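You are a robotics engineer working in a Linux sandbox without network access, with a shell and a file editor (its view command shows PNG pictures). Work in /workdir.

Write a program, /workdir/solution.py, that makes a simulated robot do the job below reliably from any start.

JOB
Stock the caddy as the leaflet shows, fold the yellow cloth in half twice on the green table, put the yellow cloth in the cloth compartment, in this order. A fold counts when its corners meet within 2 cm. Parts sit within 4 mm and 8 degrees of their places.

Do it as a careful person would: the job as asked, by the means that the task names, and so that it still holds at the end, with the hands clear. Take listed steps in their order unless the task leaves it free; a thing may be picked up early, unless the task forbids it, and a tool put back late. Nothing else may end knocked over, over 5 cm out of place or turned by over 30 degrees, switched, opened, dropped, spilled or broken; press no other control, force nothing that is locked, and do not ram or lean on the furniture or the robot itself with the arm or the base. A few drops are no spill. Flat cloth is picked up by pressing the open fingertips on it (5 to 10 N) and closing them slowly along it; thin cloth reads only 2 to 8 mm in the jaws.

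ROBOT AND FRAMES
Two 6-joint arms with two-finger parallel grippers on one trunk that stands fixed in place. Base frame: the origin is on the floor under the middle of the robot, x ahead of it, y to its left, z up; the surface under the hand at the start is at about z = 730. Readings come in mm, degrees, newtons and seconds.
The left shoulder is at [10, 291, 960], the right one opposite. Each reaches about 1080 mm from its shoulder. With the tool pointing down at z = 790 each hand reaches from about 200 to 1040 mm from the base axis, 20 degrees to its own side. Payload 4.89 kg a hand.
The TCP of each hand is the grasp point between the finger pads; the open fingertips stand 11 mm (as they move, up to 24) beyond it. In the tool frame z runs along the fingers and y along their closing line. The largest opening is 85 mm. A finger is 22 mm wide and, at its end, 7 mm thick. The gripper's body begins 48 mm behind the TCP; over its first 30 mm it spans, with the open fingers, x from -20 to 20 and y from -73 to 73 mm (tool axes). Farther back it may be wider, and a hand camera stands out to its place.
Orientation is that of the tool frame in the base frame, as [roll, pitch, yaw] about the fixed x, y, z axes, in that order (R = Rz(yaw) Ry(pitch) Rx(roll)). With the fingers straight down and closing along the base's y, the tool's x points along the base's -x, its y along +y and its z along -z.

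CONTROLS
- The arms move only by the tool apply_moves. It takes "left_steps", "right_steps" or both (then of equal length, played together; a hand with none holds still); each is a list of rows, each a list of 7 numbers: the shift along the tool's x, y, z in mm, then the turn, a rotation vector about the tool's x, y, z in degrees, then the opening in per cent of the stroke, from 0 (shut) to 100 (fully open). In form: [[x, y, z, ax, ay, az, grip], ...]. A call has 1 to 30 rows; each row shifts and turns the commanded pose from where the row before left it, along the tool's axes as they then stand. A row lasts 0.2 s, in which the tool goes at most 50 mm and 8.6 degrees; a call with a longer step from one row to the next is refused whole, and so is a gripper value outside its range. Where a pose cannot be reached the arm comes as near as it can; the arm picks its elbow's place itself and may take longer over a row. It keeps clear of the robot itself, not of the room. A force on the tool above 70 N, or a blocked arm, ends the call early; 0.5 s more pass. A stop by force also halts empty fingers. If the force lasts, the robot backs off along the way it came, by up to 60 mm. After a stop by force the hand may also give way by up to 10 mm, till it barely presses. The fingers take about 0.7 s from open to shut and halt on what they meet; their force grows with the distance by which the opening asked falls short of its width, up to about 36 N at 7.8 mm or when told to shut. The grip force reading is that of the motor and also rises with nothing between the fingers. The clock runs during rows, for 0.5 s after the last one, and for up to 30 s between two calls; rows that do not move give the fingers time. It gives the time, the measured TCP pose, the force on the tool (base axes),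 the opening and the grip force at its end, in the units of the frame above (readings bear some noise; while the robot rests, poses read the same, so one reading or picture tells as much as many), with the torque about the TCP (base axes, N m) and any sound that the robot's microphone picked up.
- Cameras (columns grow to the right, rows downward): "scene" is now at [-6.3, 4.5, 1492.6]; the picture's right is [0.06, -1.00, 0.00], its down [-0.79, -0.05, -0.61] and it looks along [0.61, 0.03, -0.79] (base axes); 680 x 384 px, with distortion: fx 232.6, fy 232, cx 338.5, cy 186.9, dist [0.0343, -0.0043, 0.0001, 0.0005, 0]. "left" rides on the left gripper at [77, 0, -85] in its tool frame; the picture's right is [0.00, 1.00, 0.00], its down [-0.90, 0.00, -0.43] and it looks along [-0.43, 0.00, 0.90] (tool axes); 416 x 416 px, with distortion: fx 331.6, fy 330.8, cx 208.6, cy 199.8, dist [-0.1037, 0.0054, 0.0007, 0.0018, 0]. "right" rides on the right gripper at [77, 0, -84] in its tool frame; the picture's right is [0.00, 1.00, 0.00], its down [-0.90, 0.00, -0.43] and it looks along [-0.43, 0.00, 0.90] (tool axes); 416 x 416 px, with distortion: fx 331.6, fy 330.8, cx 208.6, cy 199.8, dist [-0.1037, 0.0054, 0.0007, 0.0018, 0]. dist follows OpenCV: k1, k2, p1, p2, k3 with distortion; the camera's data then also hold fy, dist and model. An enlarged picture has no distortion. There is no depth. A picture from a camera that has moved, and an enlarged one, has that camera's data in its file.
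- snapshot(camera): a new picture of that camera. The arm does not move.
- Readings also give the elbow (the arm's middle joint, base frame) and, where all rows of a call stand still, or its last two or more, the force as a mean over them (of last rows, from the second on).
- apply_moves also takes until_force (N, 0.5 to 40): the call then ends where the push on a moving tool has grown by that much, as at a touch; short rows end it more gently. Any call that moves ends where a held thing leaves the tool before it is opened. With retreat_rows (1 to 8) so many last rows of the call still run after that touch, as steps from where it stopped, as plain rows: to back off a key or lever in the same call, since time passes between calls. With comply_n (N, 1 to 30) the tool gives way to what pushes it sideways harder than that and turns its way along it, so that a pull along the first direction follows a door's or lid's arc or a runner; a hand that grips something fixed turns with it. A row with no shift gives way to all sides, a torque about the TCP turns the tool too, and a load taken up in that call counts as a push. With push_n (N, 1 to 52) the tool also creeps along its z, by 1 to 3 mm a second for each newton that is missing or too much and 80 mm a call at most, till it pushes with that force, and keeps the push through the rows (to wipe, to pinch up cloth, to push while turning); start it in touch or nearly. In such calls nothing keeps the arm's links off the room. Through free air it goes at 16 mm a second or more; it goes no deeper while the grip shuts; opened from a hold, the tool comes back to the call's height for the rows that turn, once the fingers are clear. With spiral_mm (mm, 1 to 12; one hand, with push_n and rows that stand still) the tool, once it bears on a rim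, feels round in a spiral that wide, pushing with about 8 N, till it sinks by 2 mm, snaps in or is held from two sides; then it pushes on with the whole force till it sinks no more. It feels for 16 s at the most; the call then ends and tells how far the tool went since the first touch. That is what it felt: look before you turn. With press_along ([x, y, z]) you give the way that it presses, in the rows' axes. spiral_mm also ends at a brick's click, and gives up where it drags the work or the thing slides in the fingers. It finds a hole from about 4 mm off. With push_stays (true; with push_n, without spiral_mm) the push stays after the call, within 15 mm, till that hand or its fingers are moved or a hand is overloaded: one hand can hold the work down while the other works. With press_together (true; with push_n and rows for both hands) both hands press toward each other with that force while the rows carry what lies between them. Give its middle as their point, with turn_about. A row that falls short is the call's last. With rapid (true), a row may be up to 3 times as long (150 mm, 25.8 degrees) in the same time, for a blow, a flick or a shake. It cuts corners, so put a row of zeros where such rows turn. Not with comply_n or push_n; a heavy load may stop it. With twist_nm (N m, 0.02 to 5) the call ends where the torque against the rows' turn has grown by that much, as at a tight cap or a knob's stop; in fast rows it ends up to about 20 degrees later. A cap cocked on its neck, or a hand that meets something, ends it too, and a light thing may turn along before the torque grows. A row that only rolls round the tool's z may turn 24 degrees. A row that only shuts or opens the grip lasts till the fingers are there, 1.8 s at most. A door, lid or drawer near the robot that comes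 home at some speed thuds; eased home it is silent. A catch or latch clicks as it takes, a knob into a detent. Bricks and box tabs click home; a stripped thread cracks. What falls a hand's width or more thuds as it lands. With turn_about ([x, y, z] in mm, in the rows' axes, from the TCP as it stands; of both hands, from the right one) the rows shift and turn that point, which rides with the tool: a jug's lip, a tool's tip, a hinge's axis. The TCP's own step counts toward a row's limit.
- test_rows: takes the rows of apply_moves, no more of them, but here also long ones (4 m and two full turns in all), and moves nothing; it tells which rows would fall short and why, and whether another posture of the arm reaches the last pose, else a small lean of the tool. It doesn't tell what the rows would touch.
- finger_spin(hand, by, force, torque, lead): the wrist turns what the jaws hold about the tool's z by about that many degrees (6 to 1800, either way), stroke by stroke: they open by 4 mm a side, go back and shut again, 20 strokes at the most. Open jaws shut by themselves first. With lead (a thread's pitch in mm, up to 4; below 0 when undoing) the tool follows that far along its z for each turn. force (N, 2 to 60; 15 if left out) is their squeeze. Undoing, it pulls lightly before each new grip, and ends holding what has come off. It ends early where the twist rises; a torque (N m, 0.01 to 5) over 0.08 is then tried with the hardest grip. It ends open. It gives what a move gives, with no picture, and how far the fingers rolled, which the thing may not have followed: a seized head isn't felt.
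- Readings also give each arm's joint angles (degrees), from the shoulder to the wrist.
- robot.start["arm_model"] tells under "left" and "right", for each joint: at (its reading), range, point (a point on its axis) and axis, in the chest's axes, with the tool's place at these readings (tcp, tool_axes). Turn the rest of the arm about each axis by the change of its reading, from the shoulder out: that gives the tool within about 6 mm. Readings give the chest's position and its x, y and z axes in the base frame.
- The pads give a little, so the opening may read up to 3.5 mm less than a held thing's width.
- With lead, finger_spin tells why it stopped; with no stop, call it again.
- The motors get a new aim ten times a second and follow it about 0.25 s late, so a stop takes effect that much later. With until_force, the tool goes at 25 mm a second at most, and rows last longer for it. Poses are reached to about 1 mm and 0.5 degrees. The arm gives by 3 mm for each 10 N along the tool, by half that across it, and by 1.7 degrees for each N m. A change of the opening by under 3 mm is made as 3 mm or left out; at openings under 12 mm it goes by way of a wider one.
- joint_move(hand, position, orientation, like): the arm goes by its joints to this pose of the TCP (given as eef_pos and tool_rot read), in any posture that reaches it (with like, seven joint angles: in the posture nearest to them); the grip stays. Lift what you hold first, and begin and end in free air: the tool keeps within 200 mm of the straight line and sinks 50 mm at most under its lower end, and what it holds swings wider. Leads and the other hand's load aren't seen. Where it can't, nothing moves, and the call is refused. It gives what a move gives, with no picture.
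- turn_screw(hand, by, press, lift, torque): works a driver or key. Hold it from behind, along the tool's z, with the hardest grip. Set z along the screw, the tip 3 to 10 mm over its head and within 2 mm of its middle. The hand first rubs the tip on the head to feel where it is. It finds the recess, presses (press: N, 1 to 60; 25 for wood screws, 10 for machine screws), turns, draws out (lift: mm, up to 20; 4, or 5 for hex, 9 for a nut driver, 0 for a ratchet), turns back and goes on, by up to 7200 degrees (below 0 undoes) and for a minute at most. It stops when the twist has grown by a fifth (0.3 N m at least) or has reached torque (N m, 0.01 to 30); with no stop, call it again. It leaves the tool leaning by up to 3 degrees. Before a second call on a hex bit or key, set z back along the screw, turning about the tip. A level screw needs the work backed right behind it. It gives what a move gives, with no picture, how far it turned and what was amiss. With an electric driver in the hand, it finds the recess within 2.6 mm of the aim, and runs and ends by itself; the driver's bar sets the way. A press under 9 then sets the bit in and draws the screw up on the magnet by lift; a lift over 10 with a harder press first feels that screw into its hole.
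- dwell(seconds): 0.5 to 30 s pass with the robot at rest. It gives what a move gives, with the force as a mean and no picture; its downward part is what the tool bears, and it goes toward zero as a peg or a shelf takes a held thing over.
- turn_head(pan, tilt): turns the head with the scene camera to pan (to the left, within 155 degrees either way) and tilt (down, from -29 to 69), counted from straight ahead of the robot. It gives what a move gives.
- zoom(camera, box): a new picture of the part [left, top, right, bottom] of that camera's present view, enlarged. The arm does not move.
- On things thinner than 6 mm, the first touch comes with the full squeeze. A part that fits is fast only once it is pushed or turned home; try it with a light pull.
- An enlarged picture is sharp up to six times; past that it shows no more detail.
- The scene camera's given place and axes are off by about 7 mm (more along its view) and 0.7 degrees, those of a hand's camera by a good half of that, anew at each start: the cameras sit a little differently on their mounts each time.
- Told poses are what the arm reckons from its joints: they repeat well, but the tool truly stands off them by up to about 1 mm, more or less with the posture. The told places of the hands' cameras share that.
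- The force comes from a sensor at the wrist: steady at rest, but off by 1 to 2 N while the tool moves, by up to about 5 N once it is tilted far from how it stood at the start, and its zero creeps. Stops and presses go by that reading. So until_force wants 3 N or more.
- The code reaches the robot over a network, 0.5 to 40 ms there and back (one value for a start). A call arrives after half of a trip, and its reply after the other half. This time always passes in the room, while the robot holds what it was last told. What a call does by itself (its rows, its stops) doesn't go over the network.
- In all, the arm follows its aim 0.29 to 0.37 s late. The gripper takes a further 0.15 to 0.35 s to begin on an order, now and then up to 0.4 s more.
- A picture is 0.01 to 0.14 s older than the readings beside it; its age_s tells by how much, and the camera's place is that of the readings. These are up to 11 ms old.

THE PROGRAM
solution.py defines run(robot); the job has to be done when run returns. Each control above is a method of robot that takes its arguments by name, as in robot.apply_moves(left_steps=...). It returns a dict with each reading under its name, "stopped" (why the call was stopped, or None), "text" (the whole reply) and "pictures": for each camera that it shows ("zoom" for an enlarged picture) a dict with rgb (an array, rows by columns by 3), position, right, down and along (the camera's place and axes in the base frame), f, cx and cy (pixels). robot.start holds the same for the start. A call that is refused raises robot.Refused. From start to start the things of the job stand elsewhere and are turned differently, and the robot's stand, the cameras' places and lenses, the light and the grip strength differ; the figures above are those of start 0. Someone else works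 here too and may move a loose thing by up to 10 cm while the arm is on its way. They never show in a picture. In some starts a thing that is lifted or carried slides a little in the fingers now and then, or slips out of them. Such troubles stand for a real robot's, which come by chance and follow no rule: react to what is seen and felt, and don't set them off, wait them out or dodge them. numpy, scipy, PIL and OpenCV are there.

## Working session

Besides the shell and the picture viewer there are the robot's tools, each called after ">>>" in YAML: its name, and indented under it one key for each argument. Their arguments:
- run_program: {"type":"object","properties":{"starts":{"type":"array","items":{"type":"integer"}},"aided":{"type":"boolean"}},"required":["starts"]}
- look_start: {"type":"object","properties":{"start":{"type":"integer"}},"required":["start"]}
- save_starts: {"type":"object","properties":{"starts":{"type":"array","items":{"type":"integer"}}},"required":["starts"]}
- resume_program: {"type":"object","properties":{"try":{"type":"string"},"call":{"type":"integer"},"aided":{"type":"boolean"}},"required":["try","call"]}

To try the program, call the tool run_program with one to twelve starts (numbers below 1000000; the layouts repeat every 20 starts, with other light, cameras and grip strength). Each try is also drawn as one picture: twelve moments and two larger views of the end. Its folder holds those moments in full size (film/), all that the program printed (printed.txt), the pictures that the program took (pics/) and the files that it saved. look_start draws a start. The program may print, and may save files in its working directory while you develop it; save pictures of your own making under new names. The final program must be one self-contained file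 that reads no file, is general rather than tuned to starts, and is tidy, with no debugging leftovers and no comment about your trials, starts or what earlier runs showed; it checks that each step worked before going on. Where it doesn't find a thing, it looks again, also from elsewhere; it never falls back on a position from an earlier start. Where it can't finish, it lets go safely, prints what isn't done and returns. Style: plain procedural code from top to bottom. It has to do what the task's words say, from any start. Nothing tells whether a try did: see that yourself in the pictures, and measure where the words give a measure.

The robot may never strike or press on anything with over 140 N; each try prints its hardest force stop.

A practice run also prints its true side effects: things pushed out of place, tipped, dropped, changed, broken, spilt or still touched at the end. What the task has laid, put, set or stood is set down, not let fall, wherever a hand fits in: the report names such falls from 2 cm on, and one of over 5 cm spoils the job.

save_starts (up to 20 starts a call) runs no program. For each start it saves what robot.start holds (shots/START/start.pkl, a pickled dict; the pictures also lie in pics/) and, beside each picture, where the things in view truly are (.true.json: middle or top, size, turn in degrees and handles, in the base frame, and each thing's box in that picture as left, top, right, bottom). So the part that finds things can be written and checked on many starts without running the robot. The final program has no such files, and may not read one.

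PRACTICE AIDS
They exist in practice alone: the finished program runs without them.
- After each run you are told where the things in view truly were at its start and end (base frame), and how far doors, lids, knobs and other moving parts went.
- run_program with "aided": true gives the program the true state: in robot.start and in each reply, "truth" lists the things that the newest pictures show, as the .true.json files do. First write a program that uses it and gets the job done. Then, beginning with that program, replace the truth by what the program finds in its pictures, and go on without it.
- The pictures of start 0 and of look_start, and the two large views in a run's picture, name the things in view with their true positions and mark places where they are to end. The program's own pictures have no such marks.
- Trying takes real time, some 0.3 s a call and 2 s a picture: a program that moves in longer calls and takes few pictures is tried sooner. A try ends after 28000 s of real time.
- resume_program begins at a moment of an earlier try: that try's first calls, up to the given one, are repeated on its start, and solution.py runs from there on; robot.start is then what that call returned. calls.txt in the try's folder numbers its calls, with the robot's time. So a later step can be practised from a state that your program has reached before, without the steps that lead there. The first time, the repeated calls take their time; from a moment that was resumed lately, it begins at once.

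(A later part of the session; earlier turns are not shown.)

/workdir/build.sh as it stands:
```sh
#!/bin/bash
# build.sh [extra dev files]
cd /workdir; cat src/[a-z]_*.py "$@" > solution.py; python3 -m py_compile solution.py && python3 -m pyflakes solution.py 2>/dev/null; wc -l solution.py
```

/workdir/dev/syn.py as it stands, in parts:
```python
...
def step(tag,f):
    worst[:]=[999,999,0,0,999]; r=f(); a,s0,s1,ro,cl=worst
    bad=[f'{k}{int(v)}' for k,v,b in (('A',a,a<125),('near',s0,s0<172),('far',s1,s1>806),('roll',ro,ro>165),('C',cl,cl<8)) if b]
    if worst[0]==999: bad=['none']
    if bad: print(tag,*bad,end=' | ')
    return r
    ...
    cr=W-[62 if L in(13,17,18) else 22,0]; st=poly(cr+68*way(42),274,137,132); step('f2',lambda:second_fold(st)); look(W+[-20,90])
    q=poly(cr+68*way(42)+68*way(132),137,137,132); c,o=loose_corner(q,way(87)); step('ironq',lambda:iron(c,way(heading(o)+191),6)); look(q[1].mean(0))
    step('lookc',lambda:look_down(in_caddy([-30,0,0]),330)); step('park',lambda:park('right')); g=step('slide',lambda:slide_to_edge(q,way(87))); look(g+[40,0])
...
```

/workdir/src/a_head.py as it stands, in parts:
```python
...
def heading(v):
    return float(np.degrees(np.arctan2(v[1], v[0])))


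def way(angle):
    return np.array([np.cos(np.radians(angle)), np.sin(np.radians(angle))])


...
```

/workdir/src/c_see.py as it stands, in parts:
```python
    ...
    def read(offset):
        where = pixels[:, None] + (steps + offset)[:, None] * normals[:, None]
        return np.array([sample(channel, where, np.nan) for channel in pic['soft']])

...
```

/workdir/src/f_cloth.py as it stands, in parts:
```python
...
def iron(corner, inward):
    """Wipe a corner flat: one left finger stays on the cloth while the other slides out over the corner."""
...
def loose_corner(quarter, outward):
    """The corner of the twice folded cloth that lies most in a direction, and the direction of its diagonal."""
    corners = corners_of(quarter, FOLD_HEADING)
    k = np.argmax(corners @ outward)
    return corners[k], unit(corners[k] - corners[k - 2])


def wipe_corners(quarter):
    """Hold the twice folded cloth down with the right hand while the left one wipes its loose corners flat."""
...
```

```bash
cd /workdir && sed -n 296,495p src/f_cloth.py
```

```text
def carry_cloth(stations, **options):
    """Take the hands through the stations. Tells whether they got there and still hold the cloth."""
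    done = move({hand: [station[hand] for station in stations] for hand in stations[0]}, **options)
    return done and holding(stations[0])


def unroll(spots, turned, ahead, z):
    """Let go of a rolled-up hem and brush it open: the fingers slide ahead, low over the cloth, and rise."""
    move({hand: [(None, None, 18), (None,), (None,)] + [fingertips_at(spot + x * ahead, z, turned[hand], 18) for x in (0, 48)]
          for hand, spot in spots.items()}, step=11)
    move({hand: [(lifted(hand, 130),)] for hand in spots})


def iron(corner, inward):
    """Wipe a corner flat: one left finger stays on the cloth while the other slides out over the corner."""
    spot = corner + 63 * inward
    options = [(abs(lean) + abs(wrap(yaw - 30)) / 30, down(yaw, lean)) for yaw in heading(inward) + np.array([90, -90])
               for lean in leans_for('left', spot, yaw, 28) if lean in leans_for('left', spot - 28 * inward, yaw, 84)]
    if options and touch({'left': (spot, min(options, key=lambda option: option[0])[1])}, 28, 6):
        slide_fingers({'left': -28 * flat(inward)}, 28, 84, 70, 8)


# ---------------------------------------------------------------- spreading the cloth

def drag_out(cloth, used):
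    """Hang the cloth from a tip and lay it down along the table, which brings out its corners.
    Gives the place where that tip comes to lie."""
    centre, start, end = cloth[1].mean(0), work_area() + [30, 380], work_area() + [30, -100]

    def merit(tip):
        return norm(tip - centre) / 40 - bluntness(cloth, tip) - 3 * any(norm(tip - spot) < 60 for spot in used)

    choices = [(tip, wedge(cloth, tip, 30)[0]) for tip in sorted(tips(cloth), key=merit, reverse=True)]
    for tip, inward in choices + [(centre, way(0)), (centre, way(90))]:
        spot = tip + 22 * inward
        for twist in (0, 45):
            flips = sorted((0, -180), key=lambda flip: abs(wrap(heading(inward) + twist + flip) - 90 - twist - flip))
            options = [(flip, lean) for flip in flips for lean in leans_for('left', spot, heading(inward) + twist + flip, 38)]
            if not options:
                continue
            flip, lean = options[0]
            yaw, R = heading(inward) + twist + flip, down(90 + twist + flip)
            if pinch({'left': (spot, down(yaw, lean), (0, 0))}, 38, pace=40, floor=CADDY_FLOOR * in_compartment(spot)):
                raised = stretched_to('left', spot, 200, down(yaw))
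                drag = ((start - [0, 100], 345), (end + [0, 55], 30), (end, 10))
                if move({'left': [raised] + route('left', raised, stretched_to('left', start, 390, R))}, wait=1):
                    move({'left': [stretched_to('left', place, z, R) for place, z in drag]}, step=35)
                let_go(['left'])
                return [end - [0, 20]]
            let_go(['left'])
    raise RuntimeError("the yellow cloth couldn't be picked up")


def lay_ends():
    """Where the held edge begins and ends its way from the table's near edge toward the far side."""
    near, y = S['table'][0], work_area()[1] + 10
    far = shoulder('right')[0] + np.sqrt(1040 ** 2 - (y - 120 - shoulder('right')[1]) ** 2)
    return np.array([near - 60, y]), np.array([min(near + 285, far - 85), y])


def tip_grips(hand, spot, yaws, angle):
    """The ways in which a hand can pinch a spot at about these yaws and follow the held line from its heading
    to the end of its way: the effort, the rotation and the arm's line, the easiest first."""
    goal, grips = lay_ends()[1] + [0, SIDE[hand] * 125], []
    for yaw in (facing + flip for facing in yaws for flip in (0, 180)):
        final = yaw + 90 - angle
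        poses = [stretched_to(hand, place, z, down(a)) for place, z, a in ((spot, 100, yaw), (goal, 100, final), (goal, 8, final))]
        rolls = [stretch_and_roll(hand, *pose)[1] for pose in poses]
        if max(map(abs, rolls)) < 150 and np.ptp(rolls) < 150 and clearance(poses[2][0] + hand_points(44) @ poses[2][1].T) > 10:
            for lean in leans_for(hand, spot, yaw, 44):
                effort = abs(lean) / 40 + abs(wrap(yaw - yaws[0], 180)) / 40 + 0.2 * (way(final)[1] > 0)
                grips.append((effort, down(yaw, lean), arm_line(hand, *fingertips_at(spot, 0, down(yaw, lean)))))
    return sorted(grips, key=lambda grip: grip[0])


def upright(holds):
    return {hand: down(heading(R[:, 1]) - 90) for hand, R in holds.items()}


def hanging_up(holds, span, centre, angle):
    """The stations that lift the held line and bring it square to the start of its way."""
    start = lay_ends()[0]
    return [holding_at(A, span - 3, centre + share * (start - centre), z, angle + share * (90 - angle))
            for share, z, A in ((0, 110, holds), (0.5, 230, holds), (1, 275, upright(holds)))]


def plan_edge(cloth, ends, insets):
    """How both hands can pinch an edge near its ends, the left one first: the effort and the grips. Given an inset,
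    the hem is rolled up that far from the end; else the tip is squeezed from its sides. It is better if the cloth
    turns over on its way, for a hem that stays rolled then lies on top."""
    along = unit(ends[0] - ends[1])
    angle = 90 + wrap(heading(along) - 90)
    if abs(angle - 90) > 110:
        return None
    turns_over = (cloth[1].mean(0) - ends[0]) @ way(angle - 90) > 0
    across = way(angle - 90 if turns_over else angle + 90)
    choices = []
    for hand, end, inset in zip(HANDS, ends, insets):
        other, inward = -SIDE[hand] * along, wedge(cloth, end, 45)[0]
        if inset:
            spot, shift, yaws = cloth_end(cloth, end + inset * other, -across) + 11 * across, 18 * across, [angle]
        else:
            spot, shift, yaws = end + 26 * inward, 10 * other, heading(inward) + np.array([0, 25, -25])
        tilt = tipped(across, 2 if inset else 0)
        choices.append([(effort, line, (spot, tilt @ R, shift)) for effort, R, line in tip_grips(hand, spot, yaws, angle)])
    pairs = [(a[0] + b[0], {'left': a[2], 'right': b[2]}) for a in choices[0] for b in choices[1] if lines_apart(a[1], b[1])]
    for effort, grips in sorted(pairs, key=lambda pair: pair[0])[:12]:
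        left, right = (grips[hand][0] for hand in HANDS)
        lift = hanging_up({hand: spin(-angle) @ grips[hand][1] for hand in HANDS}, norm(left - right) - 20, (left + right) / 2, angle)
        if ways_apart({hand: approach(hand, *grips[hand][:2], 36) + [station[hand] for station in lift] for hand in HANDS}):
            return effort + abs(angle - 90) / 200 + (not turns_over) * (0.3 + 2 * four_sided(cloth)), grips, across
    return None


def sides_to_hold(cloth, used):
    """The sides of a nearly open cloth, each with its drawbacks, its ends and how far from these to pinch it."""
    corners = corners_of(cloth)
    cuts = missing(cloth, corners)
    held = np.array([any(norm(corner - spot) < 85 for spot in used) for corner in corners])
    for pair in ([i, (i + step) % 4] for i in range(4) for step in (1, -1)):
        short = max(0, min(sides_of(corners).max(), CLOTH) - 5 - norm(corners[pair[0]] - corners[pair[1]]))
        yield min(short / 4, 6) + np.maximum(0, cuts[pair] - 5).sum() / 20 + 1.2 * held[pair].sum(), corners[pair], np.clip(2 * cuts[pair] + 10, 22, 50)


def tips_to_hold(cloth, used):
    """The same for the pairs of tips that may be neighbouring corners. They are never the two that were held last."""
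    points = tips(cloth)
    blunt = [bluntness(cloth, point) for point in points]
    held = [int(np.argmin([norm(point - spot) for point in points])) for spot in used if points]
    for i, j in ((i, j) for i, a in enumerate(points) for j, b in enumerate(points) if 180 < norm(a - b) < 335):
        length, along = norm(points[i] - points[j]), unit(points[j] - points[i])
        across = (cloth[0] - points[i]) @ way(heading(along) + 90)
        overhang = -(across * np.sign(across.mean())).min()
        cost = blunt[i] + blunt[j] + max(0, 266 - length) / 20 + max(0, length - 280) / 25 + max(0, overhang - 10) / 12
        if len(held) != 1:
            cost += (0, 0.6, np.inf)[sum(any(norm(points[k] - spot) < 70 for spot in used) for k in (i, j))]
        elif held[0] in (i, j):
            cost += 2 * (length > max(290, np.hypot(*(cloth[0] - points[held[0]]).T).max() - 10)) - blunt[held[0]]
        else:
            cost += 3
        yield cost, (points[i], points[j]), [22 * square_corner(cloth, points[k], toward) for k, toward in ((i, along), (j, -along))]


def best_edge(cloth, used):
    """The grips with which the cloth is best hung up and laid down anew, or None."""
    best = (8 if len(used) == 1 or openness(cloth) > 0.48 else 3, None)
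    edges = sides_to_hold(cloth, used) if four_sided(cloth) else tips_to_hold(cloth, used)
    for cost, ends, insets in sorted(edges, key=lambda edge: edge[0]):
        plan = cost < best[0] and plan_edge(cloth, ends, insets)
        if plan and cost + plan[0] < best[0]:
            best = (cost + plan[0], plan[1:])
    return best[1]


def pinch_tips(grips, across):
    """Pinch up two tips. A hand that slides off tries again across the edge between them, a little farther in."""
    if not pinch(grips, 36, 8, ease=1) and max(map(width, HANDS)) > 20:
        return False
    angle = line_held()[3]
    for hand, other in (HANDS, HANDS[::-1]):
        spot, R, _ = grips[hand]
        options = tip_grips(hand, spot, [angle], angle) if width(hand) <= 0.9 else []
        options = [A for _, A, line in options if lines_apart(line, arm_line(other, *S['aim'][other])) and A[:, 1] @ R[:, 1] > -0.1]
        if options:
            go(hand, lifted(hand, 50), opening=44)
            pinch({hand: (spot + 14 * across, options[0], (0, 0))}, 44, 7, 8)
    return holding(HANDS)


def setting_down(hand, spot, R):
    """The rotation nearest to this one with which a hand can press both fingertips on a spot."""
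    yaw = heading(R[:, 1]) - 90
    leans = leans_for(hand, spot, yaw, 44)
    return down(yaw, leans[0]) if leans else stretched_to(hand, spot, 0, R)[1]


def stretch_edge(grips, across):
    """Hang the cloth from an edge, draw that taut and lay the cloth down. On the way it is drawn up over the table's
    edge, which combs out tucked corners. Leaving, the fingers unroll the hem. Gives the places where it was held."""
    start, end = lay_ends()
    places = [grips[hand][0] for hand in HANDS]
    if pinch_tips(grips, across):
        holds, span, centre, angle = line_held()
        if carry_cloth(hanging_up(holds, span, centre, angle), wait=1):
            move({hand: [(shifted(hand, [0, SIDE[hand] * max(8, 155 - span / 2), 0]),)] for hand in HANDS}, step=4, until_force=3)
            holds, span = upright(holds), line_held()[1] - 5
            spots = {hand: end + [0, SIDE[hand] * span / 2] for hand in HANDS}
            turned = {hand: setting_down(hand, spots[hand] + [48, 0], spin(90) @ holds[hand]) for hand in HANDS}
            laying = [holding_at(holds, span, start + [x, 0], z) for x, z in ((5, 90), (70, 60))]
            laying += [{hand: fingertips_at(spots[hand] + [x, 0], z, turned[hand]) for hand in HANDS} for x, z in ((-30, 40), (0, 7))]
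            if carry_cloth(laying, step=30):
                unroll(spots, turned, way(0), 5)
                return [spot + [40, 0] for spot in spots.values()]
        places = [fingertips(hand)[:2] for hand in HANDS]
    let_go(HANDS)
    return places
```

```bash
cd /workdir && python3 - <<'E'
s=open('dev/syn.py').read()
s=s.replace("c,o=loose_corner(q,way(87)); step('ironq',lambda:iron(c,way(heading(o)+191),6))","step('wipe',lambda:wipe_corners(q))")
open('dev/syn.py','w').write(s)
E
./build.sh && python3 dev/syn.py
```

```text
1843 solution.py

 0: dir [1. 0.] f1 C4 | dy -71 lean 0 lay C1 | 
 1: dir [1. 0.] f1 C4 | dy -61 lean 0 lay C1 | 
 2: dir [ 1. -0.] f1 C4 | dy -121 lean 0 lay C1 | 
 5: dir [1. 0.] edge far809 | look far820 | look far812 | f1 C4 | dy -1 lean 0 lay C1 | 
 8: dir [1. 0.] f1 C4 | dy -61 lean 0 lay C1 | 
 9: dir [1. 0.] look far810 | f1 C4 | dy 8 lean 18 lay C-11 | 
 10: dir [ 1. -0.] f1 C4 | dy 8 lean 12 lay C-10 | lookc far811 | 
 11: dir [ 1. -0.] f1 C4 | dy -161 lean 12 lay C-10 | 
 13: dir [1. 0.] look far813 | look far815 | f1 far819 | dy 8 lean 6 lay C-10 | 
 15: dir [ 1. -0.] f1 C4 | f2 roll166 | dy -161 lean 24 lay C-11 | 
 16: dir [1. 0.] edge far806 | look far819 | look far821 | f1 C4 | dy -111 lean 0 lay C1 | 
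 18: dir [1. 0.] look far807 | look far806 | f1 C7 | dy 8 lean 6 lay C-10 | lookc far806 | 
```

```bash
cd /workdir && cp -r src bak/src_072 && ./build.sh dev/hooks.py dev/chooks.py dev/r_flat.py dev/r_cyc.py
```

```text
1984 solution.py
```

>>> run_program:
  starts: [120,121,122,124,125,128,129,131,133,135,137,138]
  aided: true

```text
start 120: the program ran to its end; ended at 414 s after 170 calls; force stops 0; side effects: none; picture: runs/072_start120/film.png
truly, at the start (base frame, mm): contact spray can middle [747.0, -401.0, 778.0], turned 171.0 degrees; screen cleaner middle [442.0, -277.0, 775.0], turned 162.0 degrees; dusting brush middle [653.0, -380.0, 768.0], turned -91.0 degrees; solder dispenser middle [745.0, -260.0, 761.0], turned 87.0 degrees; heat paste middle [655.0, -486.0, 749.0], turned -60.0 degrees; orange tape roll middle [615.0, -293.0, 739.0], turned 176.0 degrees; fuse pack middle [599.0, -402.0, 745.0], turned 14.0 degrees; yellow cloth middle [707.0, 153.0, 746.0], its own corners [[601.0, 190.0, 735.0], [647.0, 145.0, 733.0], [738.0, 56.0, 731.0], [735.0, 212.0, 755.0]], 32% lying open; green table top [748.0, 28.0, 730.0], turned -90.0 degrees; cloth compartment top [669.0, -140.0, 736.0], turned -90.0 degrees; grey caddy middle [603.0, -140.0, 744.0], turned -90.0 degrees; folded blue t-shirt middle [638.0, -752.0, 759.0], turned -89.0 degrees
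truly, at the end (base frame, mm): contact spray can middle [747.0, -401.0, 778.0], turned 171.0 degrees; screen cleaner middle [442.0, -277.0, 775.0], turned 162.0 degrees; dusting brush middle [653.0, -380.0, 768.0], turned -91.0 degrees; solder dispenser middle [745.0, -260.0, 761.0], turned 87.0 degrees; heat paste middle [655.0, -486.0, 749.0], turned -60.0 degrees; orange tape roll middle [615.0, -293.0, 739.0], turned 176.0 degrees; fuse pack middle [599.0, -402.0, 745.0], turned 14.0 degrees; yellow cloth middle [586.0, 146.0, 732.0], its own corners [[453.0, 11.0, 744.0], [449.0, 271.0, 740.0], [714.0, 287.0, 744.0], [707.0, 40.0, 731.0]], 96% lying open; green table top [748.0, 28.0, 730.0], turned -90.0 degrees; cloth compartment top [669.0, -140.0, 736.0], turned -90.0 degrees; leaflet middle [944.0, -100.0, 863.0], turned -90.0 degrees; grey caddy middle [603.0, -140.0, 744.0], turned -90.0 degrees
dev cap

start 121: the program ran to its end; ended at 480 s after 197 calls; force stops 0; side effects: none; picture: runs/072_start121/film.png
truly, at the start (base frame, mm): contact spray can middle [537.0, -349.0, 778.0], turned 21.0 degrees; screen cleaner middle [703.0, -366.0, 775.0], turned -22.0 degrees; dusting brush middle [649.0, -239.0, 768.0], turned 165.0 degrees; solder dispenser middle [774.0, -432.0, 761.0], turned 26.0 degrees; heat paste middle [706.0, -239.0, 749.0], turned 78.0 degrees; orange tape roll middle [632.0, -403.0, 739.0], turned -75.0 degrees; fuse pack middle [786.0, -234.0, 745.0], turned -59.0 degrees; yellow cloth middle [697.0, 168.0, 752.0], its own corners [[603.0, 175.0, 740.0], [665.0, 158.0, 730.0], [784.0, 118.0, 731.0], [667.0, 207.0, 732.0]], 20% lying open; green table top [798.0, 77.0, 730.0], turned -90.0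 degrees; cloth compartment top [719.0, -90.0, 736.0], turned -90.0 degrees; grey caddy middle [653.0, -90.0, 744.0], turned -90.0 degrees
truly, at the end (base frame, mm): contact spray can middle [537.0, -349.0, 778.0], turned 21.0 degrees; screen cleaner middle [703.0, -366.0, 775.0], turned -22.0 degrees; dusting brush middle [649.0, -239.0, 768.0], turned 165.0 degrees; solder dispenser middle [774.0, -432.0, 761.0], turned 26.0 degrees; heat paste middle [706.0, -239.0, 749.0], turned 78.0 degrees; orange tape roll middle [632.0, -403.0, 739.0], turned -75.0 degrees; fuse pack middle [786.0, -234.0, 745.0], turned -59.0 degrees; yellow cloth middle [594.0, 297.0, 734.0], its own corners [[597.0, 391.0, 736.0], [600.0, 386.0, 734.0], [602.0, 385.0, 745.0], [602.0, 390.0, 739.0]], 25% lying open; green table top [798.0, 77.0, 730.0], turned -90.0 degrees; cloth compartment top [719.0, -90.0, 736.0], turned -90.0 degrees; grey caddy middle [653.0, -90.0, 744.0], turned -90.0 degrees; blue drive module middle [598.0, 720.0, 741.0], turned -90.0 degrees; anode connector middle [733.0, 845.0, 751.0], turned -90.0 degrees; degaussing coil middle [733.0, 845.0, 735.0], turned -90.0 degrees; connector rest middle [733.0, 845.0, 736.0], turned -90.0 degrees

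start 122: the program ran to its end; ended at 440 s after 185 calls; force stops 0; side effects: none; picture: runs/072_start122/film.png
truly, at the start (base frame, mm): contact spray can middle [638.0, -415.0, 778.0], turned 61.0 degrees; screen cleaner middle [759.0, -301.0, 775.0], turned -152.0 degrees; dusting brush middle [483.0, -220.0, 768.0], turned 94.0 degrees; solder dispenser middle [503.0, -321.0, 761.0], turned 51.0 degrees; heat paste middle [651.0, -254.0, 749.0], turned -109.0 degrees; orange tape roll middle [572.0, -276.0, 739.0], turned -106.0 degrees; fuse pack middle [518.0, -370.0, 745.0], turned 99.0 degrees; yellow cloth middle [614.0, 165.0, 753.0], its own corners [[528.0, 190.0, 737.0], [576.0, 127.0, 731.0], [685.0, 92.0, 731.0], [590.0, 226.0, 731.0]], 20% lying open; green table top [748.0, 77.0, 730.0], turned -90.0 degrees; cloth compartment top [669.0, -90.0, 736.0], turned -90.0 degrees; grey caddy middle [603.0, -90.0, 744.0], turned -90.0 degrees; leaflet middle [940.0, -4.0, 863.0], turned -83.0 degrees; folded blue t-shirt middle [638.0, -702.0, 759.0], turned -89.0 degrees; folded blue t-shirt middle [634.0, -712.0, 739.0], turned -91.0 degrees
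truly, at the end (base frame, mm): contact spray can middle [638.0, -415.0, 778.0], turned 61.0 degrees; screen cleaner middle [759.0, -301.0, 775.0], turned -152.0 degrees; dusting brush middle [483.0, -220.0, 768.0], turned 94.0 degrees; solder dispenser middle [503.0, -321.0, 761.0], turned 51.0 degrees; heat paste middle [651.0, -254.0, 749.0], turned -109.0 degrees; orange tape roll middle [572.0, -276.0, 739.0], turned -106.0 degrees; fuse pack middle [518.0, -370.0, 745.0], turned 99.0 degrees; yellow cloth middle [528.0, 340.0, 745.0], its own corners [[530.0, 325.0, 742.0], [568.0, 304.0, 731.0], [530.0, 326.0, 731.0], [472.0, 511.0, 737.0]], 38% lying open; green table top [748.0, 77.0, 730.0], turned -90.0 degrees; cloth compartment top [669.0, -90.0, 736.0], turned -90.0 degrees; grey caddy middle [603.0, -90.0, 744.0], turned -90.0 degrees; degaussing coil middle [683.0, 845.0, 735.0], turned -90.0 degrees; leaflet middle [940.0, -4.0, 863.0], turned -83.0 degrees

start 124: the program ran to its end; ended at 302 s after 129 calls; force stops 0; side effects: none; picture: runs/072_start124/film.png
truly, at the start (base frame, mm): contact spray can middle [622.0, -284.0, 778.0], turned 38.0 degrees; screen cleaner middle [518.0, -470.0, 775.0], turned 66.0 degrees; dusting brush middle [764.0, -387.0, 768.0], turned 63.0 degrees; solder dispenser middle [619.0, -478.0, 761.0], turned -106.0 degrees; heat paste middle [634.0, -412.0, 749.0], turned -118.0 degrees; orange tape roll middle [701.0, -469.0, 739.0], turned 102.0 degrees; fuse pack middle [860.0, -151.0, 745.0], turned -73.0 degrees; yellow cloth middle [724.0, 212.0, 750.0], its own corners [[631.0, 226.0, 732.0], [696.0, 205.0, 731.0], [835.0, 177.0, 731.0], [705.0, 236.0, 737.0]], 22%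 lying open; green table top [798.0, 27.0, 730.0], turned -90.0 degrees; cloth compartment top [719.0, -140.0, 736.0], turned -90.0 degrees; grey caddy middle [653.0, -140.0, 744.0], turned -90.0 degrees
truly, at the end (base frame, mm): contact spray can middle [622.0, -284.0, 778.0], turned 38.0 degrees; screen cleaner middle [518.0, -470.0, 775.0], turned 66.0 degrees; dusting brush middle [764.0, -387.0, 768.0], turned 63.0 degrees; solder dispenser middle [619.0, -478.0, 761.0], turned -106.0 degrees; heat paste middle [634.0, -412.0, 749.0], turned -118.0 degrees; orange tape roll middle [701.0, -469.0, 739.0], turned 102.0 degrees; fuse pack middle [860.0, -151.0, 745.0], turned -73.0 degrees; yellow cloth middle [730.0, -135.0, 740.0], its own corners [[792.0, -68.0, 739.0], [794.0, -69.0, 743.0], [799.0, -71.0, 748.0], [792.0, -76.0, 738.0]], 25% lying open; green table top [798.0, 27.0, 730.0], turned -90.0 degrees; cloth compartment top [719.0, -140.0, 736.0], turned -90.0 degrees; grey caddy middle [653.0, -140.0, 744.0], turned -90.0 degrees; leaflet middle [1026.0, -71.0, 863.0], turned -92.0 degrees; folded blue t-shirt middle [688.0, -752.0, 759.0], turned -89.0 degrees; folded blue t-shirt middle [684.0, -762.0, 739.0], turned -91.0 degrees

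start 125: the program ran to its end; ended at 445 s after 182 calls; force stops 0; side effects: none; picture: runs/072_start125/film.png
truly, at the start (base frame, mm): contact spray can middle [603.0, -238.0, 778.0], turned -55.0 degrees; screen cleaner middle [935.0, -224.0, 775.0], turned 111.0 degrees; dusting brush middle [939.0, -348.0, 768.0], turned -150.0 degrees; solder dispenser middle [886.0, -276.0, 761.0], turned -124.0 degrees; heat paste middle [729.0, -316.0, 749.0], turned -25.0 degrees; orange tape roll middle [640.0, -322.0, 739.0], turned 114.0 degrees; fuse pack middle [712.0, -202.0, 745.0], turned -67.0 degrees; yellow cloth middle [738.0, 242.0, 749.0], its own corners [[654.0, 287.0, 731.0], [688.0, 223.0, 730.0], [808.0, 166.0, 731.0], [713.0, 296.0, 733.0]], 22% lying open; green table top [848.0, 127.0, 730.0], turned -90.0 degrees; cloth compartment top [769.0, -40.0, 736.0], turned -90.0 degrees; grey caddy middle [703.0, -40.0, 744.0], turned -90.0 degrees
truly, at the end (base frame, mm): contact spray can middle [603.0, -238.0, 778.0], turned -55.0 degrees; screen cleaner middle [935.0, -224.0, 775.0], turned 111.0 degrees; dusting brush middle [939.0, -348.0, 768.0], turned -150.0 degrees; solder dispenser middle [886.0, -276.0, 761.0], turned -124.0 degrees; heat paste middle [729.0, -316.0, 749.0], turned -25.0 degrees; orange tape roll middle [640.0, -322.0, 739.0], turned 114.0 degrees; fuse pack middle [712.0, -202.0, 745.0], turned -67.0 degrees; yellow cloth middle [634.0, 350.0, 743.0], its own corners [[587.0, 323.0, 731.0], [620.0, 500.0, 731.0], [624.0, 396.0, 738.0], [672.0, 187.0, 734.0]], 44% lying open; green table top [848.0, 127.0, 730.0], turned -90.0 degrees; cloth compartment top [769.0, -40.0, 736.0], turned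 -90.0 degrees; green drive module middle [603.0, 770.0, 741.0], turned -90.0 degrees; grey caddy middle [703.0, -40.0, 744.0], turned -90.0 degrees; degaussing coil middle [783.0, 895.0, 735.0], turned -90.0 degrees

start 128: the program ran to its end; ended at 347 s after 135 calls; force stops 0; side effects: none; picture: runs/072_start128/film.png
truly, at the start (base frame, mm): contact spray can middle [561.0, -504.0, 778.0], turned 82.0 degrees; screen cleaner middle [396.0, -411.0, 775.0], turned 97.0 degrees; dusting brush middle [550.0, -325.0, 768.0], turned -125.0 degrees; solder dispenser middle [424.0, -336.0, 761.0], turned 63.0 degrees; heat paste middle [495.0, -490.0, 749.0], turned -35.0 degrees; orange tape roll middle [657.0, -502.0, 739.0], turned -35.0 degrees; fuse pack middle [560.0, -431.0, 745.0], turned 2.0 degrees; yellow cloth middle [640.0, 64.0, 748.0], its own corners [[557.0, 124.0, 743.0], [580.0, 51.0, 730.0], [679.0, -16.0, 731.0], [782.0, 79.0, 731.0]], 31% lying open; green table top [698.0, -22.0, 730.0], turned -90.0 degrees; cloth compartment top [619.0, -190.0, 736.0], turned -90.0 degrees; grey caddy middle [553.0, -190.0, 744.0], turned -90.0 degrees; leaflet middle [898.0, -245.0, 863.0], turned -97.0 degrees
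truly, at the end (base frame, mm): contact spray can middle [561.0, -504.0, 778.0], turned 82.0 degrees; screen cleaner middle [396.0, -411.0, 775.0], turned 97.0 degrees; dusting brush middle [550.0, -325.0, 768.0], turned -125.0 degrees; solder dispenser middle [424.0, -336.0, 761.0], turned 63.0 degrees; heat paste middle [495.0, -490.0, 749.0], turned -35.0 degrees; orange tape roll middle [657.0, -502.0, 739.0], turned -35.0 degrees; fuse pack middle [560.0, -431.0, 745.0], turned 2.0 degrees; yellow cloth middle [477.0, 319.0, 742.0], its own corners [[494.0, 249.0, 731.0], [484.0, 469.0, 752.0], [443.0, 231.0, 741.0], [483.0, 179.0, 738.0]], 37% lying open; green table top [698.0, -22.0, 730.0], turned -90.0 degrees; cloth compartment top [619.0, -190.0, 736.0], turned -90.0 degrees; blue drive module middle [498.0, 620.0, 741.0], turned -90.0 degrees; green drive module middle [453.0, 620.0, 741.0], turned -90.0 degrees; anode connector middle [633.0, 745.0, 751.0], turned -90.0 degrees; degaussing coil middle [633.0, 745.0, 735.0], turned -90.0 degrees; connector rest middle [633.0, 745.0, 736.0], turned -90.0 degrees; grey caddy middle [553.0, -190.0, 744.0], turned -90.0 degrees

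start 129: the program ran to its end; ended at 315 s after 135 calls; force stops 0; side effects: none; picture: runs/072_start129/film.png
truly, at the start (base frame, mm): contact spray can middle [797.0, -332.0, 778.0], turned -121.0 degrees; screen cleaner middle [781.0, -270.0, 775.0], turned -118.0 degrees; dusting brush middle [603.0, -290.0, 768.0], turned 37.0 degrees; solder dispenser middle [1018.0, -346.0, 761.0], turned 37.0 degrees; heat paste middle [694.0, -457.0, 749.0], turned 79.0 degrees; orange tape roll middle [696.0, -308.0, 739.0], turned -6.0 degrees; fuse pack middle [890.0, -423.0, 745.0], turned -59.0 degrees; yellow cloth middle [863.0, 164.0, 748.0], its own corners [[783.0, 220.0, 731.0], [806.0, 180.0, 731.0], [900.0, 71.0, 731.0], [879.0, 215.0, 740.0]], 25% lying open; green table top [898.0, 28.0, 730.0], turned -90.0 degrees; cloth compartment top [819.0, -140.0, 736.0], turned -90.0 degrees; grey caddy middle [753.0, -140.0, 744.0], turned -90.0 degrees
truly, at the end (base frame, mm): contact spray can middle [797.0, -332.0, 778.0], turned -121.0 degrees; screen cleaner middle [781.0, -270.0, 775.0], turned -118.0 degrees; dusting brush middle [603.0, -290.0, 768.0], turned 37.0 degrees; solder dispenser middle [1018.0, -346.0, 761.0], turned 37.0 degrees; heat paste middle [694.0, -457.0, 749.0], turned 79.0 degrees; orange tape roll middle [696.0, -308.0, 739.0], turned -6.0 degrees; fuse pack middle [890.0, -423.0, 745.0], turned -59.0 degrees; yellow cloth middle [825.0, -134.0, 740.0], its own corners [[884.0, -64.0, 740.0], [883.0, -77.0, 737.0], [892.0, -75.0, 749.0], [890.0, -67.0, 743.0]], 26% lying open; green table top [898.0, 28.0, 730.0], turned -90.0 degrees; cloth compartment top [819.0, -140.0, 736.0], turned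 -90.0 degrees; leaflet middle [1074.0, -53.0, 863.0], turned -83.0 degrees; grey caddy middle [753.0, -140.0, 744.0], turned -90.0 degrees; folded blue t-shirt middle [788.0, -752.0, 759.0], turned -89.0 degrees; folded blue t-shirt middle [784.0, -762.0, 739.0], turned -91.0 degrees

start 131: the program ran to its end; ended at 400 s after 157 calls; force stops 1, the hardest at 70 N; side effects: none; picture: runs/072_start131/film.png
truly, at the start (base frame, mm): contact spray can middle [720.0, -187.0, 778.0], turned 178.0 degrees; screen cleaner middle [635.0, -388.0, 775.0], turned -154.0 degrees; dusting brush middle [791.0, -225.0, 768.0], turned 110.0 degrees; solder dispenser middle [547.0, -234.0, 761.0], turned 74.0 degrees; heat paste middle [492.0, -269.0, 749.0], turned -49.0 degrees; orange tape roll middle [490.0, -379.0, 739.0], turned 105.0 degrees; fuse pack middle [658.0, -212.0, 745.0], turned -158.0 degrees; yellow cloth middle [625.0, 322.0, 746.0], its own corners [[528.0, 359.0, 733.0], [579.0, 323.0, 731.0], [692.0, 241.0, 731.0], [642.0, 381.0, 734.0]], 24% lying open; green table top [698.0, 127.0, 730.0], turned -90.0 degrees; cloth compartment top [619.0, -40.0, 736.0], turned -90.0 degrees; grey caddy middle [553.0, -40.0, 744.0], turned -90.0 degrees; leaflet middle [843.0, 78.0, 863.0], turned -91.0 degrees
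truly, at the end (base frame, mm): contact spray can middle [720.0, -187.0, 778.0], turned 178.0 degrees; screen cleaner middle [635.0, -388.0, 775.0], turned -154.0 degrees; dusting brush middle [791.0, -225.0, 768.0], turned 110.0 degrees; solder dispenser middle [547.0, -234.0, 761.0], turned 74.0 degrees; heat paste middle [492.0, -269.0, 749.0], turned -49.0 degrees; orange tape roll middle [490.0, -379.0, 739.0], turned 105.0 degrees; fuse pack middle [658.0, -212.0, 745.0], turned -158.0 degrees; yellow cloth middle [539.0, 273.0, 732.0], its own corners [[697.0, 376.0, 752.0], [434.0, 426.0, 731.0], [383.0, 170.0, 731.0], [648.0, 121.0, 731.0]], 94% lying open; green table top [698.0, 127.0, 730.0], turned -90.0 degrees; cloth compartment top [619.0, -40.0, 736.0], turned -90.0 degrees; leaflet middle [843.0, 78.0, 863.0], turned -91.0 degrees; grey caddy middle [553.0, -40.0, 744.0], turned -90.0 degrees
dev cap

start 133: the program ran to its end; ended at 531 s after 217 calls; force stops 0; side effects: none; picture: runs/072_start133/film.png
truly, at the start (base frame, mm): contact spray can middle [788.0, -204.0, 778.0], turned -46.0 degrees; screen cleaner middle [734.0, -298.0, 775.0], turned 81.0 degrees; dusting brush middle [797.0, -120.0, 768.0], turned -13.0 degrees; solder dispenser middle [937.0, -167.0, 761.0], turned -3.0 degrees; heat paste middle [873.0, -221.0, 749.0], turned -175.0 degrees; orange tape roll middle [875.0, -129.0, 739.0], turned 7.0 degrees; fuse pack middle [593.0, -260.0, 745.0], turned -180.0 degrees; yellow cloth middle [821.0, 394.0, 751.0], its own corners [[732.0, 382.0, 735.0], [785.0, 374.0, 730.0], [914.0, 369.0, 731.0], [783.0, 452.0, 731.0]], 20% lying open; green table top [898.0, 177.0, 730.0], turned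 -90.0 degrees; cloth compartment top [819.0, 10.0, 736.0], turned -90.0 degrees; grey caddy middle [753.0, 10.0, 744.0], turned -90.0 degrees; folded blue t-shirt middle [788.0, -602.0, 759.0], turned -89.0 degrees; folded blue t-shirt middle [784.0, -612.0, 739.0], turned -91.0 degrees
truly, at the end (base frame, mm): contact spray can middle [788.0, -204.0, 778.0], turned -46.0 degrees; screen cleaner middle [734.0, -298.0, 775.0], turned 81.0 degrees; dusting brush middle [797.0, -120.0, 768.0], turned -13.0 degrees; solder dispenser middle [937.0, -167.0, 761.0], turned -3.0 degrees; heat paste middle [873.0, -221.0, 749.0], turned -175.0 degrees; orange tape roll middle [875.0, -129.0, 739.0], turned 7.0 degrees; fuse pack middle [593.0, -260.0, 745.0], turned -180.0 degrees; yellow cloth middle [823.0, 19.0, 740.0], its own corners [[890.0, 75.0, 755.0], [863.0, 78.0, 737.0], [890.0, 83.0, 740.0], [890.0, 82.0, 741.0]], 26% lying open; green table top [898.0, 177.0, 730.0], turned -90.0 degrees; cloth compartment top [819.0, 10.0, 736.0], turned -90.0 degrees; leaflet middle [1053.0, 85.0, 863.0], turned -89.0 degrees; grey caddy middle [753.0, 10.0, 744.0], turned -90.0 degrees; folded blue t-shirt middle [788.0, -602.0, 759.0], turned -89.0 degrees; folded blue t-shirt middle [784.0, -612.0, 739.0], turned -91.0 degrees

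start 135: the program ran to its end; ended at 336 s after 143 calls; force stops 1, the hardest at 70 N; side effects: none; picture: runs/072_start135/film.png
truly, at the start (base frame, mm): contact spray can middle [673.0, -204.0, 778.0], turned 60.0 degrees; screen cleaner middle [604.0, -189.0, 775.0], turned 145.0 degrees; dusting brush middle [405.0, -188.0, 768.0], turned -56.0 degrees; solder dispenser middle [427.0, -277.0, 761.0], turned 20.0 degrees; heat paste middle [698.0, -124.0, 749.0], turned -34.0 degrees; orange tape roll middle [532.0, -180.0, 739.0], turned 154.0 degrees; fuse pack middle [540.0, -272.0, 745.0], turned 11.0 degrees; yellow cloth middle [588.0, 366.0, 746.0], its own corners [[477.0, 368.0, 733.0], [540.0, 346.0, 731.0], [679.0, 301.0, 733.0], [593.0, 468.0, 734.0]], 27% lying open; green table top [698.0, 177.0, 730.0], turned -90.0 degrees; cloth compartment top [619.0, 10.0, 736.0], turned -90.0 degrees; grey caddy middle [553.0, 10.0, 744.0], turned -90.0 degrees; leaflet middle [898.0, 39.0, 863.0], turned -93.0 degrees; folded blue t-shirt middle [588.0, -602.0, 759.0], turned -89.0 degrees
truly, at the end (base frame, mm): contact spray can middle [673.0, -204.0, 778.0], turned 60.0 degrees; screen cleaner middle [604.0, -189.0, 775.0], turned 145.0 degrees; dusting brush middle [405.0, -188.0, 768.0], turned -56.0 degrees; solder dispenser middle [427.0, -277.0, 761.0], turned 20.0 degrees; heat paste middle [698.0, -124.0, 749.0], turned -34.0 degrees; orange tape roll middle [532.0, -180.0, 739.0], turned 154.0 degrees; fuse pack middle [540.0, -272.0, 745.0], turned 11.0 degrees; yellow cloth middle [625.0, 17.0, 739.0], its own corners [[689.0, 82.0, 748.0], [686.0, 85.0, 749.0], [684.0, 88.0, 742.0], [685.0, 81.0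, 738.0]], 25% lying open; green table top [698.0, 177.0, 730.0], turned -90.0 degrees; cloth compartment top [619.0, 10.0, 736.0], turned -90.0 degrees; folded blue t-shirt middle [588.0, -602.0, 759.0], turned -89.0 degrees; folded blue t-shirt middle [584.0, -612.0, 739.0], turned -91.0 degrees; grey caddy middle [553.0, 10.0, 744.0], turned -90.0 degrees; leaflet middle [898.0, 39.0, 863.0], turned -93.0 degrees

start 137: the program ran to its end; ended at 416 s after 161 calls; force stops 0; side effects: none; picture: runs/072_start137/film.png
truly, at the start (base frame, mm): contact spray can middle [803.0, -142.0, 778.0], turned 37.0 degrees; screen cleaner middle [788.0, -304.0, 775.0], turned 10.0 degrees; dusting brush middle [809.0, -204.0, 768.0], turned 106.0 degrees; solder dispenser middle [971.0, -89.0, 761.0], turned -59.0 degrees; heat paste middle [929.0, -225.0, 749.0], turned -16.0 degrees; orange tape roll middle [712.0, -179.0, 739.0], turned -96.0 degrees; fuse pack middle [627.0, -226.0, 745.0], turned 150.0 degrees; yellow cloth middle [784.0, 297.0, 750.0], its own corners [[689.0, 281.0, 739.0], [750.0, 279.0, 731.0], [889.0, 261.0, 731.0], [728.0, 325.0, 731.0]], 21% lying open; green table top [898.0, 177.0, 730.0], turned -90.0 degrees; cloth compartment top [819.0, 10.0, 736.0], turned -90.0 degrees; grey caddy middle [753.0, 10.0, 744.0], turned -90.0 degrees
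truly, at the end (base frame, mm): contact spray can middle [803.0, -142.0, 778.0], turned 37.0 degrees; screen cleaner middle [788.0, -304.0, 775.0], turned 10.0 degrees; dusting brush middle [809.0, -204.0, 768.0], turned 106.0 degrees; solder dispenser middle [971.0, -89.0, 761.0], turned -59.0 degrees; heat paste middle [929.0, -225.0, 749.0], turned -16.0 degrees; orange tape roll middle [712.0, -179.0, 739.0], turned -96.0 degrees; fuse pack middle [627.0, -226.0, 745.0], turned 150.0 degrees; yellow cloth middle [738.0, 313.0, 743.0], its own corners [[689.0, 394.0, 751.0], [751.0, 446.0, 731.0], [698.0, 406.0, 732.0], [741.0, 202.0, 730.0]], 25% lying open; green table top [898.0, 177.0, 730.0], turned -90.0 degrees; cloth compartment top [819.0, 10.0, 736.0], turned -90.0 degrees; grey caddy middle [753.0, 10.0, 744.0], turned -90.0 degrees
dev cap

start 138: the program ran to its end; ended at 411 s after 166 calls; force stops 0; side effects: none; picture: runs/072_start138/film.png
truly, at the start (base frame, mm): contact spray can middle [883.0, -371.0, 778.0], turned 141.0 degrees; screen cleaner middle [734.0, -395.0, 775.0], turned -149.0 degrees; dusting brush middle [727.0, -298.0, 768.0], turned 24.0 degrees; solder dispenser middle [629.0, -224.0, 761.0], turned -72.0 degrees; heat paste middle [761.0, -181.0, 749.0], turned 87.0 degrees; orange tape roll middle [865.0, -239.0, 739.0], turned -158.0 degrees; fuse pack middle [591.0, -286.0, 745.0], turned 172.0 degrees; yellow cloth middle [878.0, 298.0, 747.0], its own corners [[764.0, 292.0, 732.0], [825.0, 266.0, 731.0], [974.0, 271.0, 731.0], [870.0, 325.0, 765.0]], 28% lying open; green table top [898.0, 127.0, 730.0], turned -90.0 degrees; cloth compartment top [819.0, -40.0, 736.0], turned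 -90.0 degrees; grey caddy middle [753.0, -40.0, 744.0], turned -90.0 degrees
truly, at the end (base frame, mm): contact spray can middle [883.0, -371.0, 778.0], turned 141.0 degrees; screen cleaner middle [734.0, -395.0, 775.0], turned -149.0 degrees; dusting brush middle [727.0, -298.0, 768.0], turned 24.0 degrees; solder dispenser middle [629.0, -224.0, 761.0], turned -72.0 degrees; heat paste middle [761.0, -181.0, 749.0], turned 87.0 degrees; orange tape roll middle [865.0, -239.0, 739.0], turned -158.0 degrees; fuse pack middle [591.0, -286.0, 745.0], turned 172.0 degrees; yellow cloth middle [669.0, 345.0, 737.0], its own corners [[693.0, 428.0, 731.0], [697.0, 411.0, 731.0], [673.0, 361.0, 758.0], [690.0, 456.0, 731.0]], 29% lying open; green table top [898.0, 127.0, 730.0], turned -90.0 degrees; cloth compartment top [819.0, -40.0, 736.0], turned -90.0 degrees; grey caddy middle [753.0, -40.0, 744.0], turned -90.0 degrees
```

```bash
cd /workdir; cat sum.sh; for s in 120 121 122 124 125 128 129 131 133 135 137 138; do echo "== $s"; grep -v "^ " runs/072_start$s/printed.txt | grep -E "^(FLAT|FOLD|STOW|PINCH first|NOTE wipe)" | cut -c1-250; done
```

```text
#!/bin/bash
r=$1; shift
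for s in "$@"; do echo "== $s"; python3 - runs/${r}_start$s/log.txt <<'P'
import sys,re
o=''
for l in open(sys.argv[1]):
    w=l.split()
    if l.startswith('LOOK'):
        o+=f'{w[1]}:{w[6][1:]}'
        m=re.search(r'faults \[(.*)\] skew (\S+)',l)
        if m and float(w[6])>.8: o+=' f%.1f s%.0f'%(max(map(float,m.group(1).split())),float(m.group(2)))
        o+='|'
    elif l.startswith('NOTE pinch_tips'): o+=w[2]+w[3]+' '
    elif l.startswith('NOTE drag'): o+='D '
    elif l.startswith('NOTE let_go'): o+='x '
    elif l.startswith('NOTE square'): o+='SQ '
    elif l.startswith('NOTE iron'): o+='i'+w[2]+' '
    elif l.startswith('NOTE table'): o+='edge %.0f t%s '%(float(w[3])-float(w[4]),'')
    elif l.startswith('FOLD'):
        l=re.sub(r'(\d{2,})\.\d+',r'\1',l.strip()).replace('sides ','').replace('miss ','').replace('gaps ','').replace('FOLD ','F'); o+='\n  '+re.sub(r'\(\(.*\)\)','',l)+' '
    elif l.startswith(('FLAT','STOW','NOTE')): o+='\n  '+l.strip()+' '
    elif 'STOP' in l and 'as much as' not in l: o+='!'+w[3].split(':')[0]+':'+l.split('STOP')[1].split(':')[1][:22].strip()+' '
print(o)
P
done
== 120
== 121
== 122
== 124
== 125
== 128
== 129
== 131
== 133
== 135
== 137
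== 138
```

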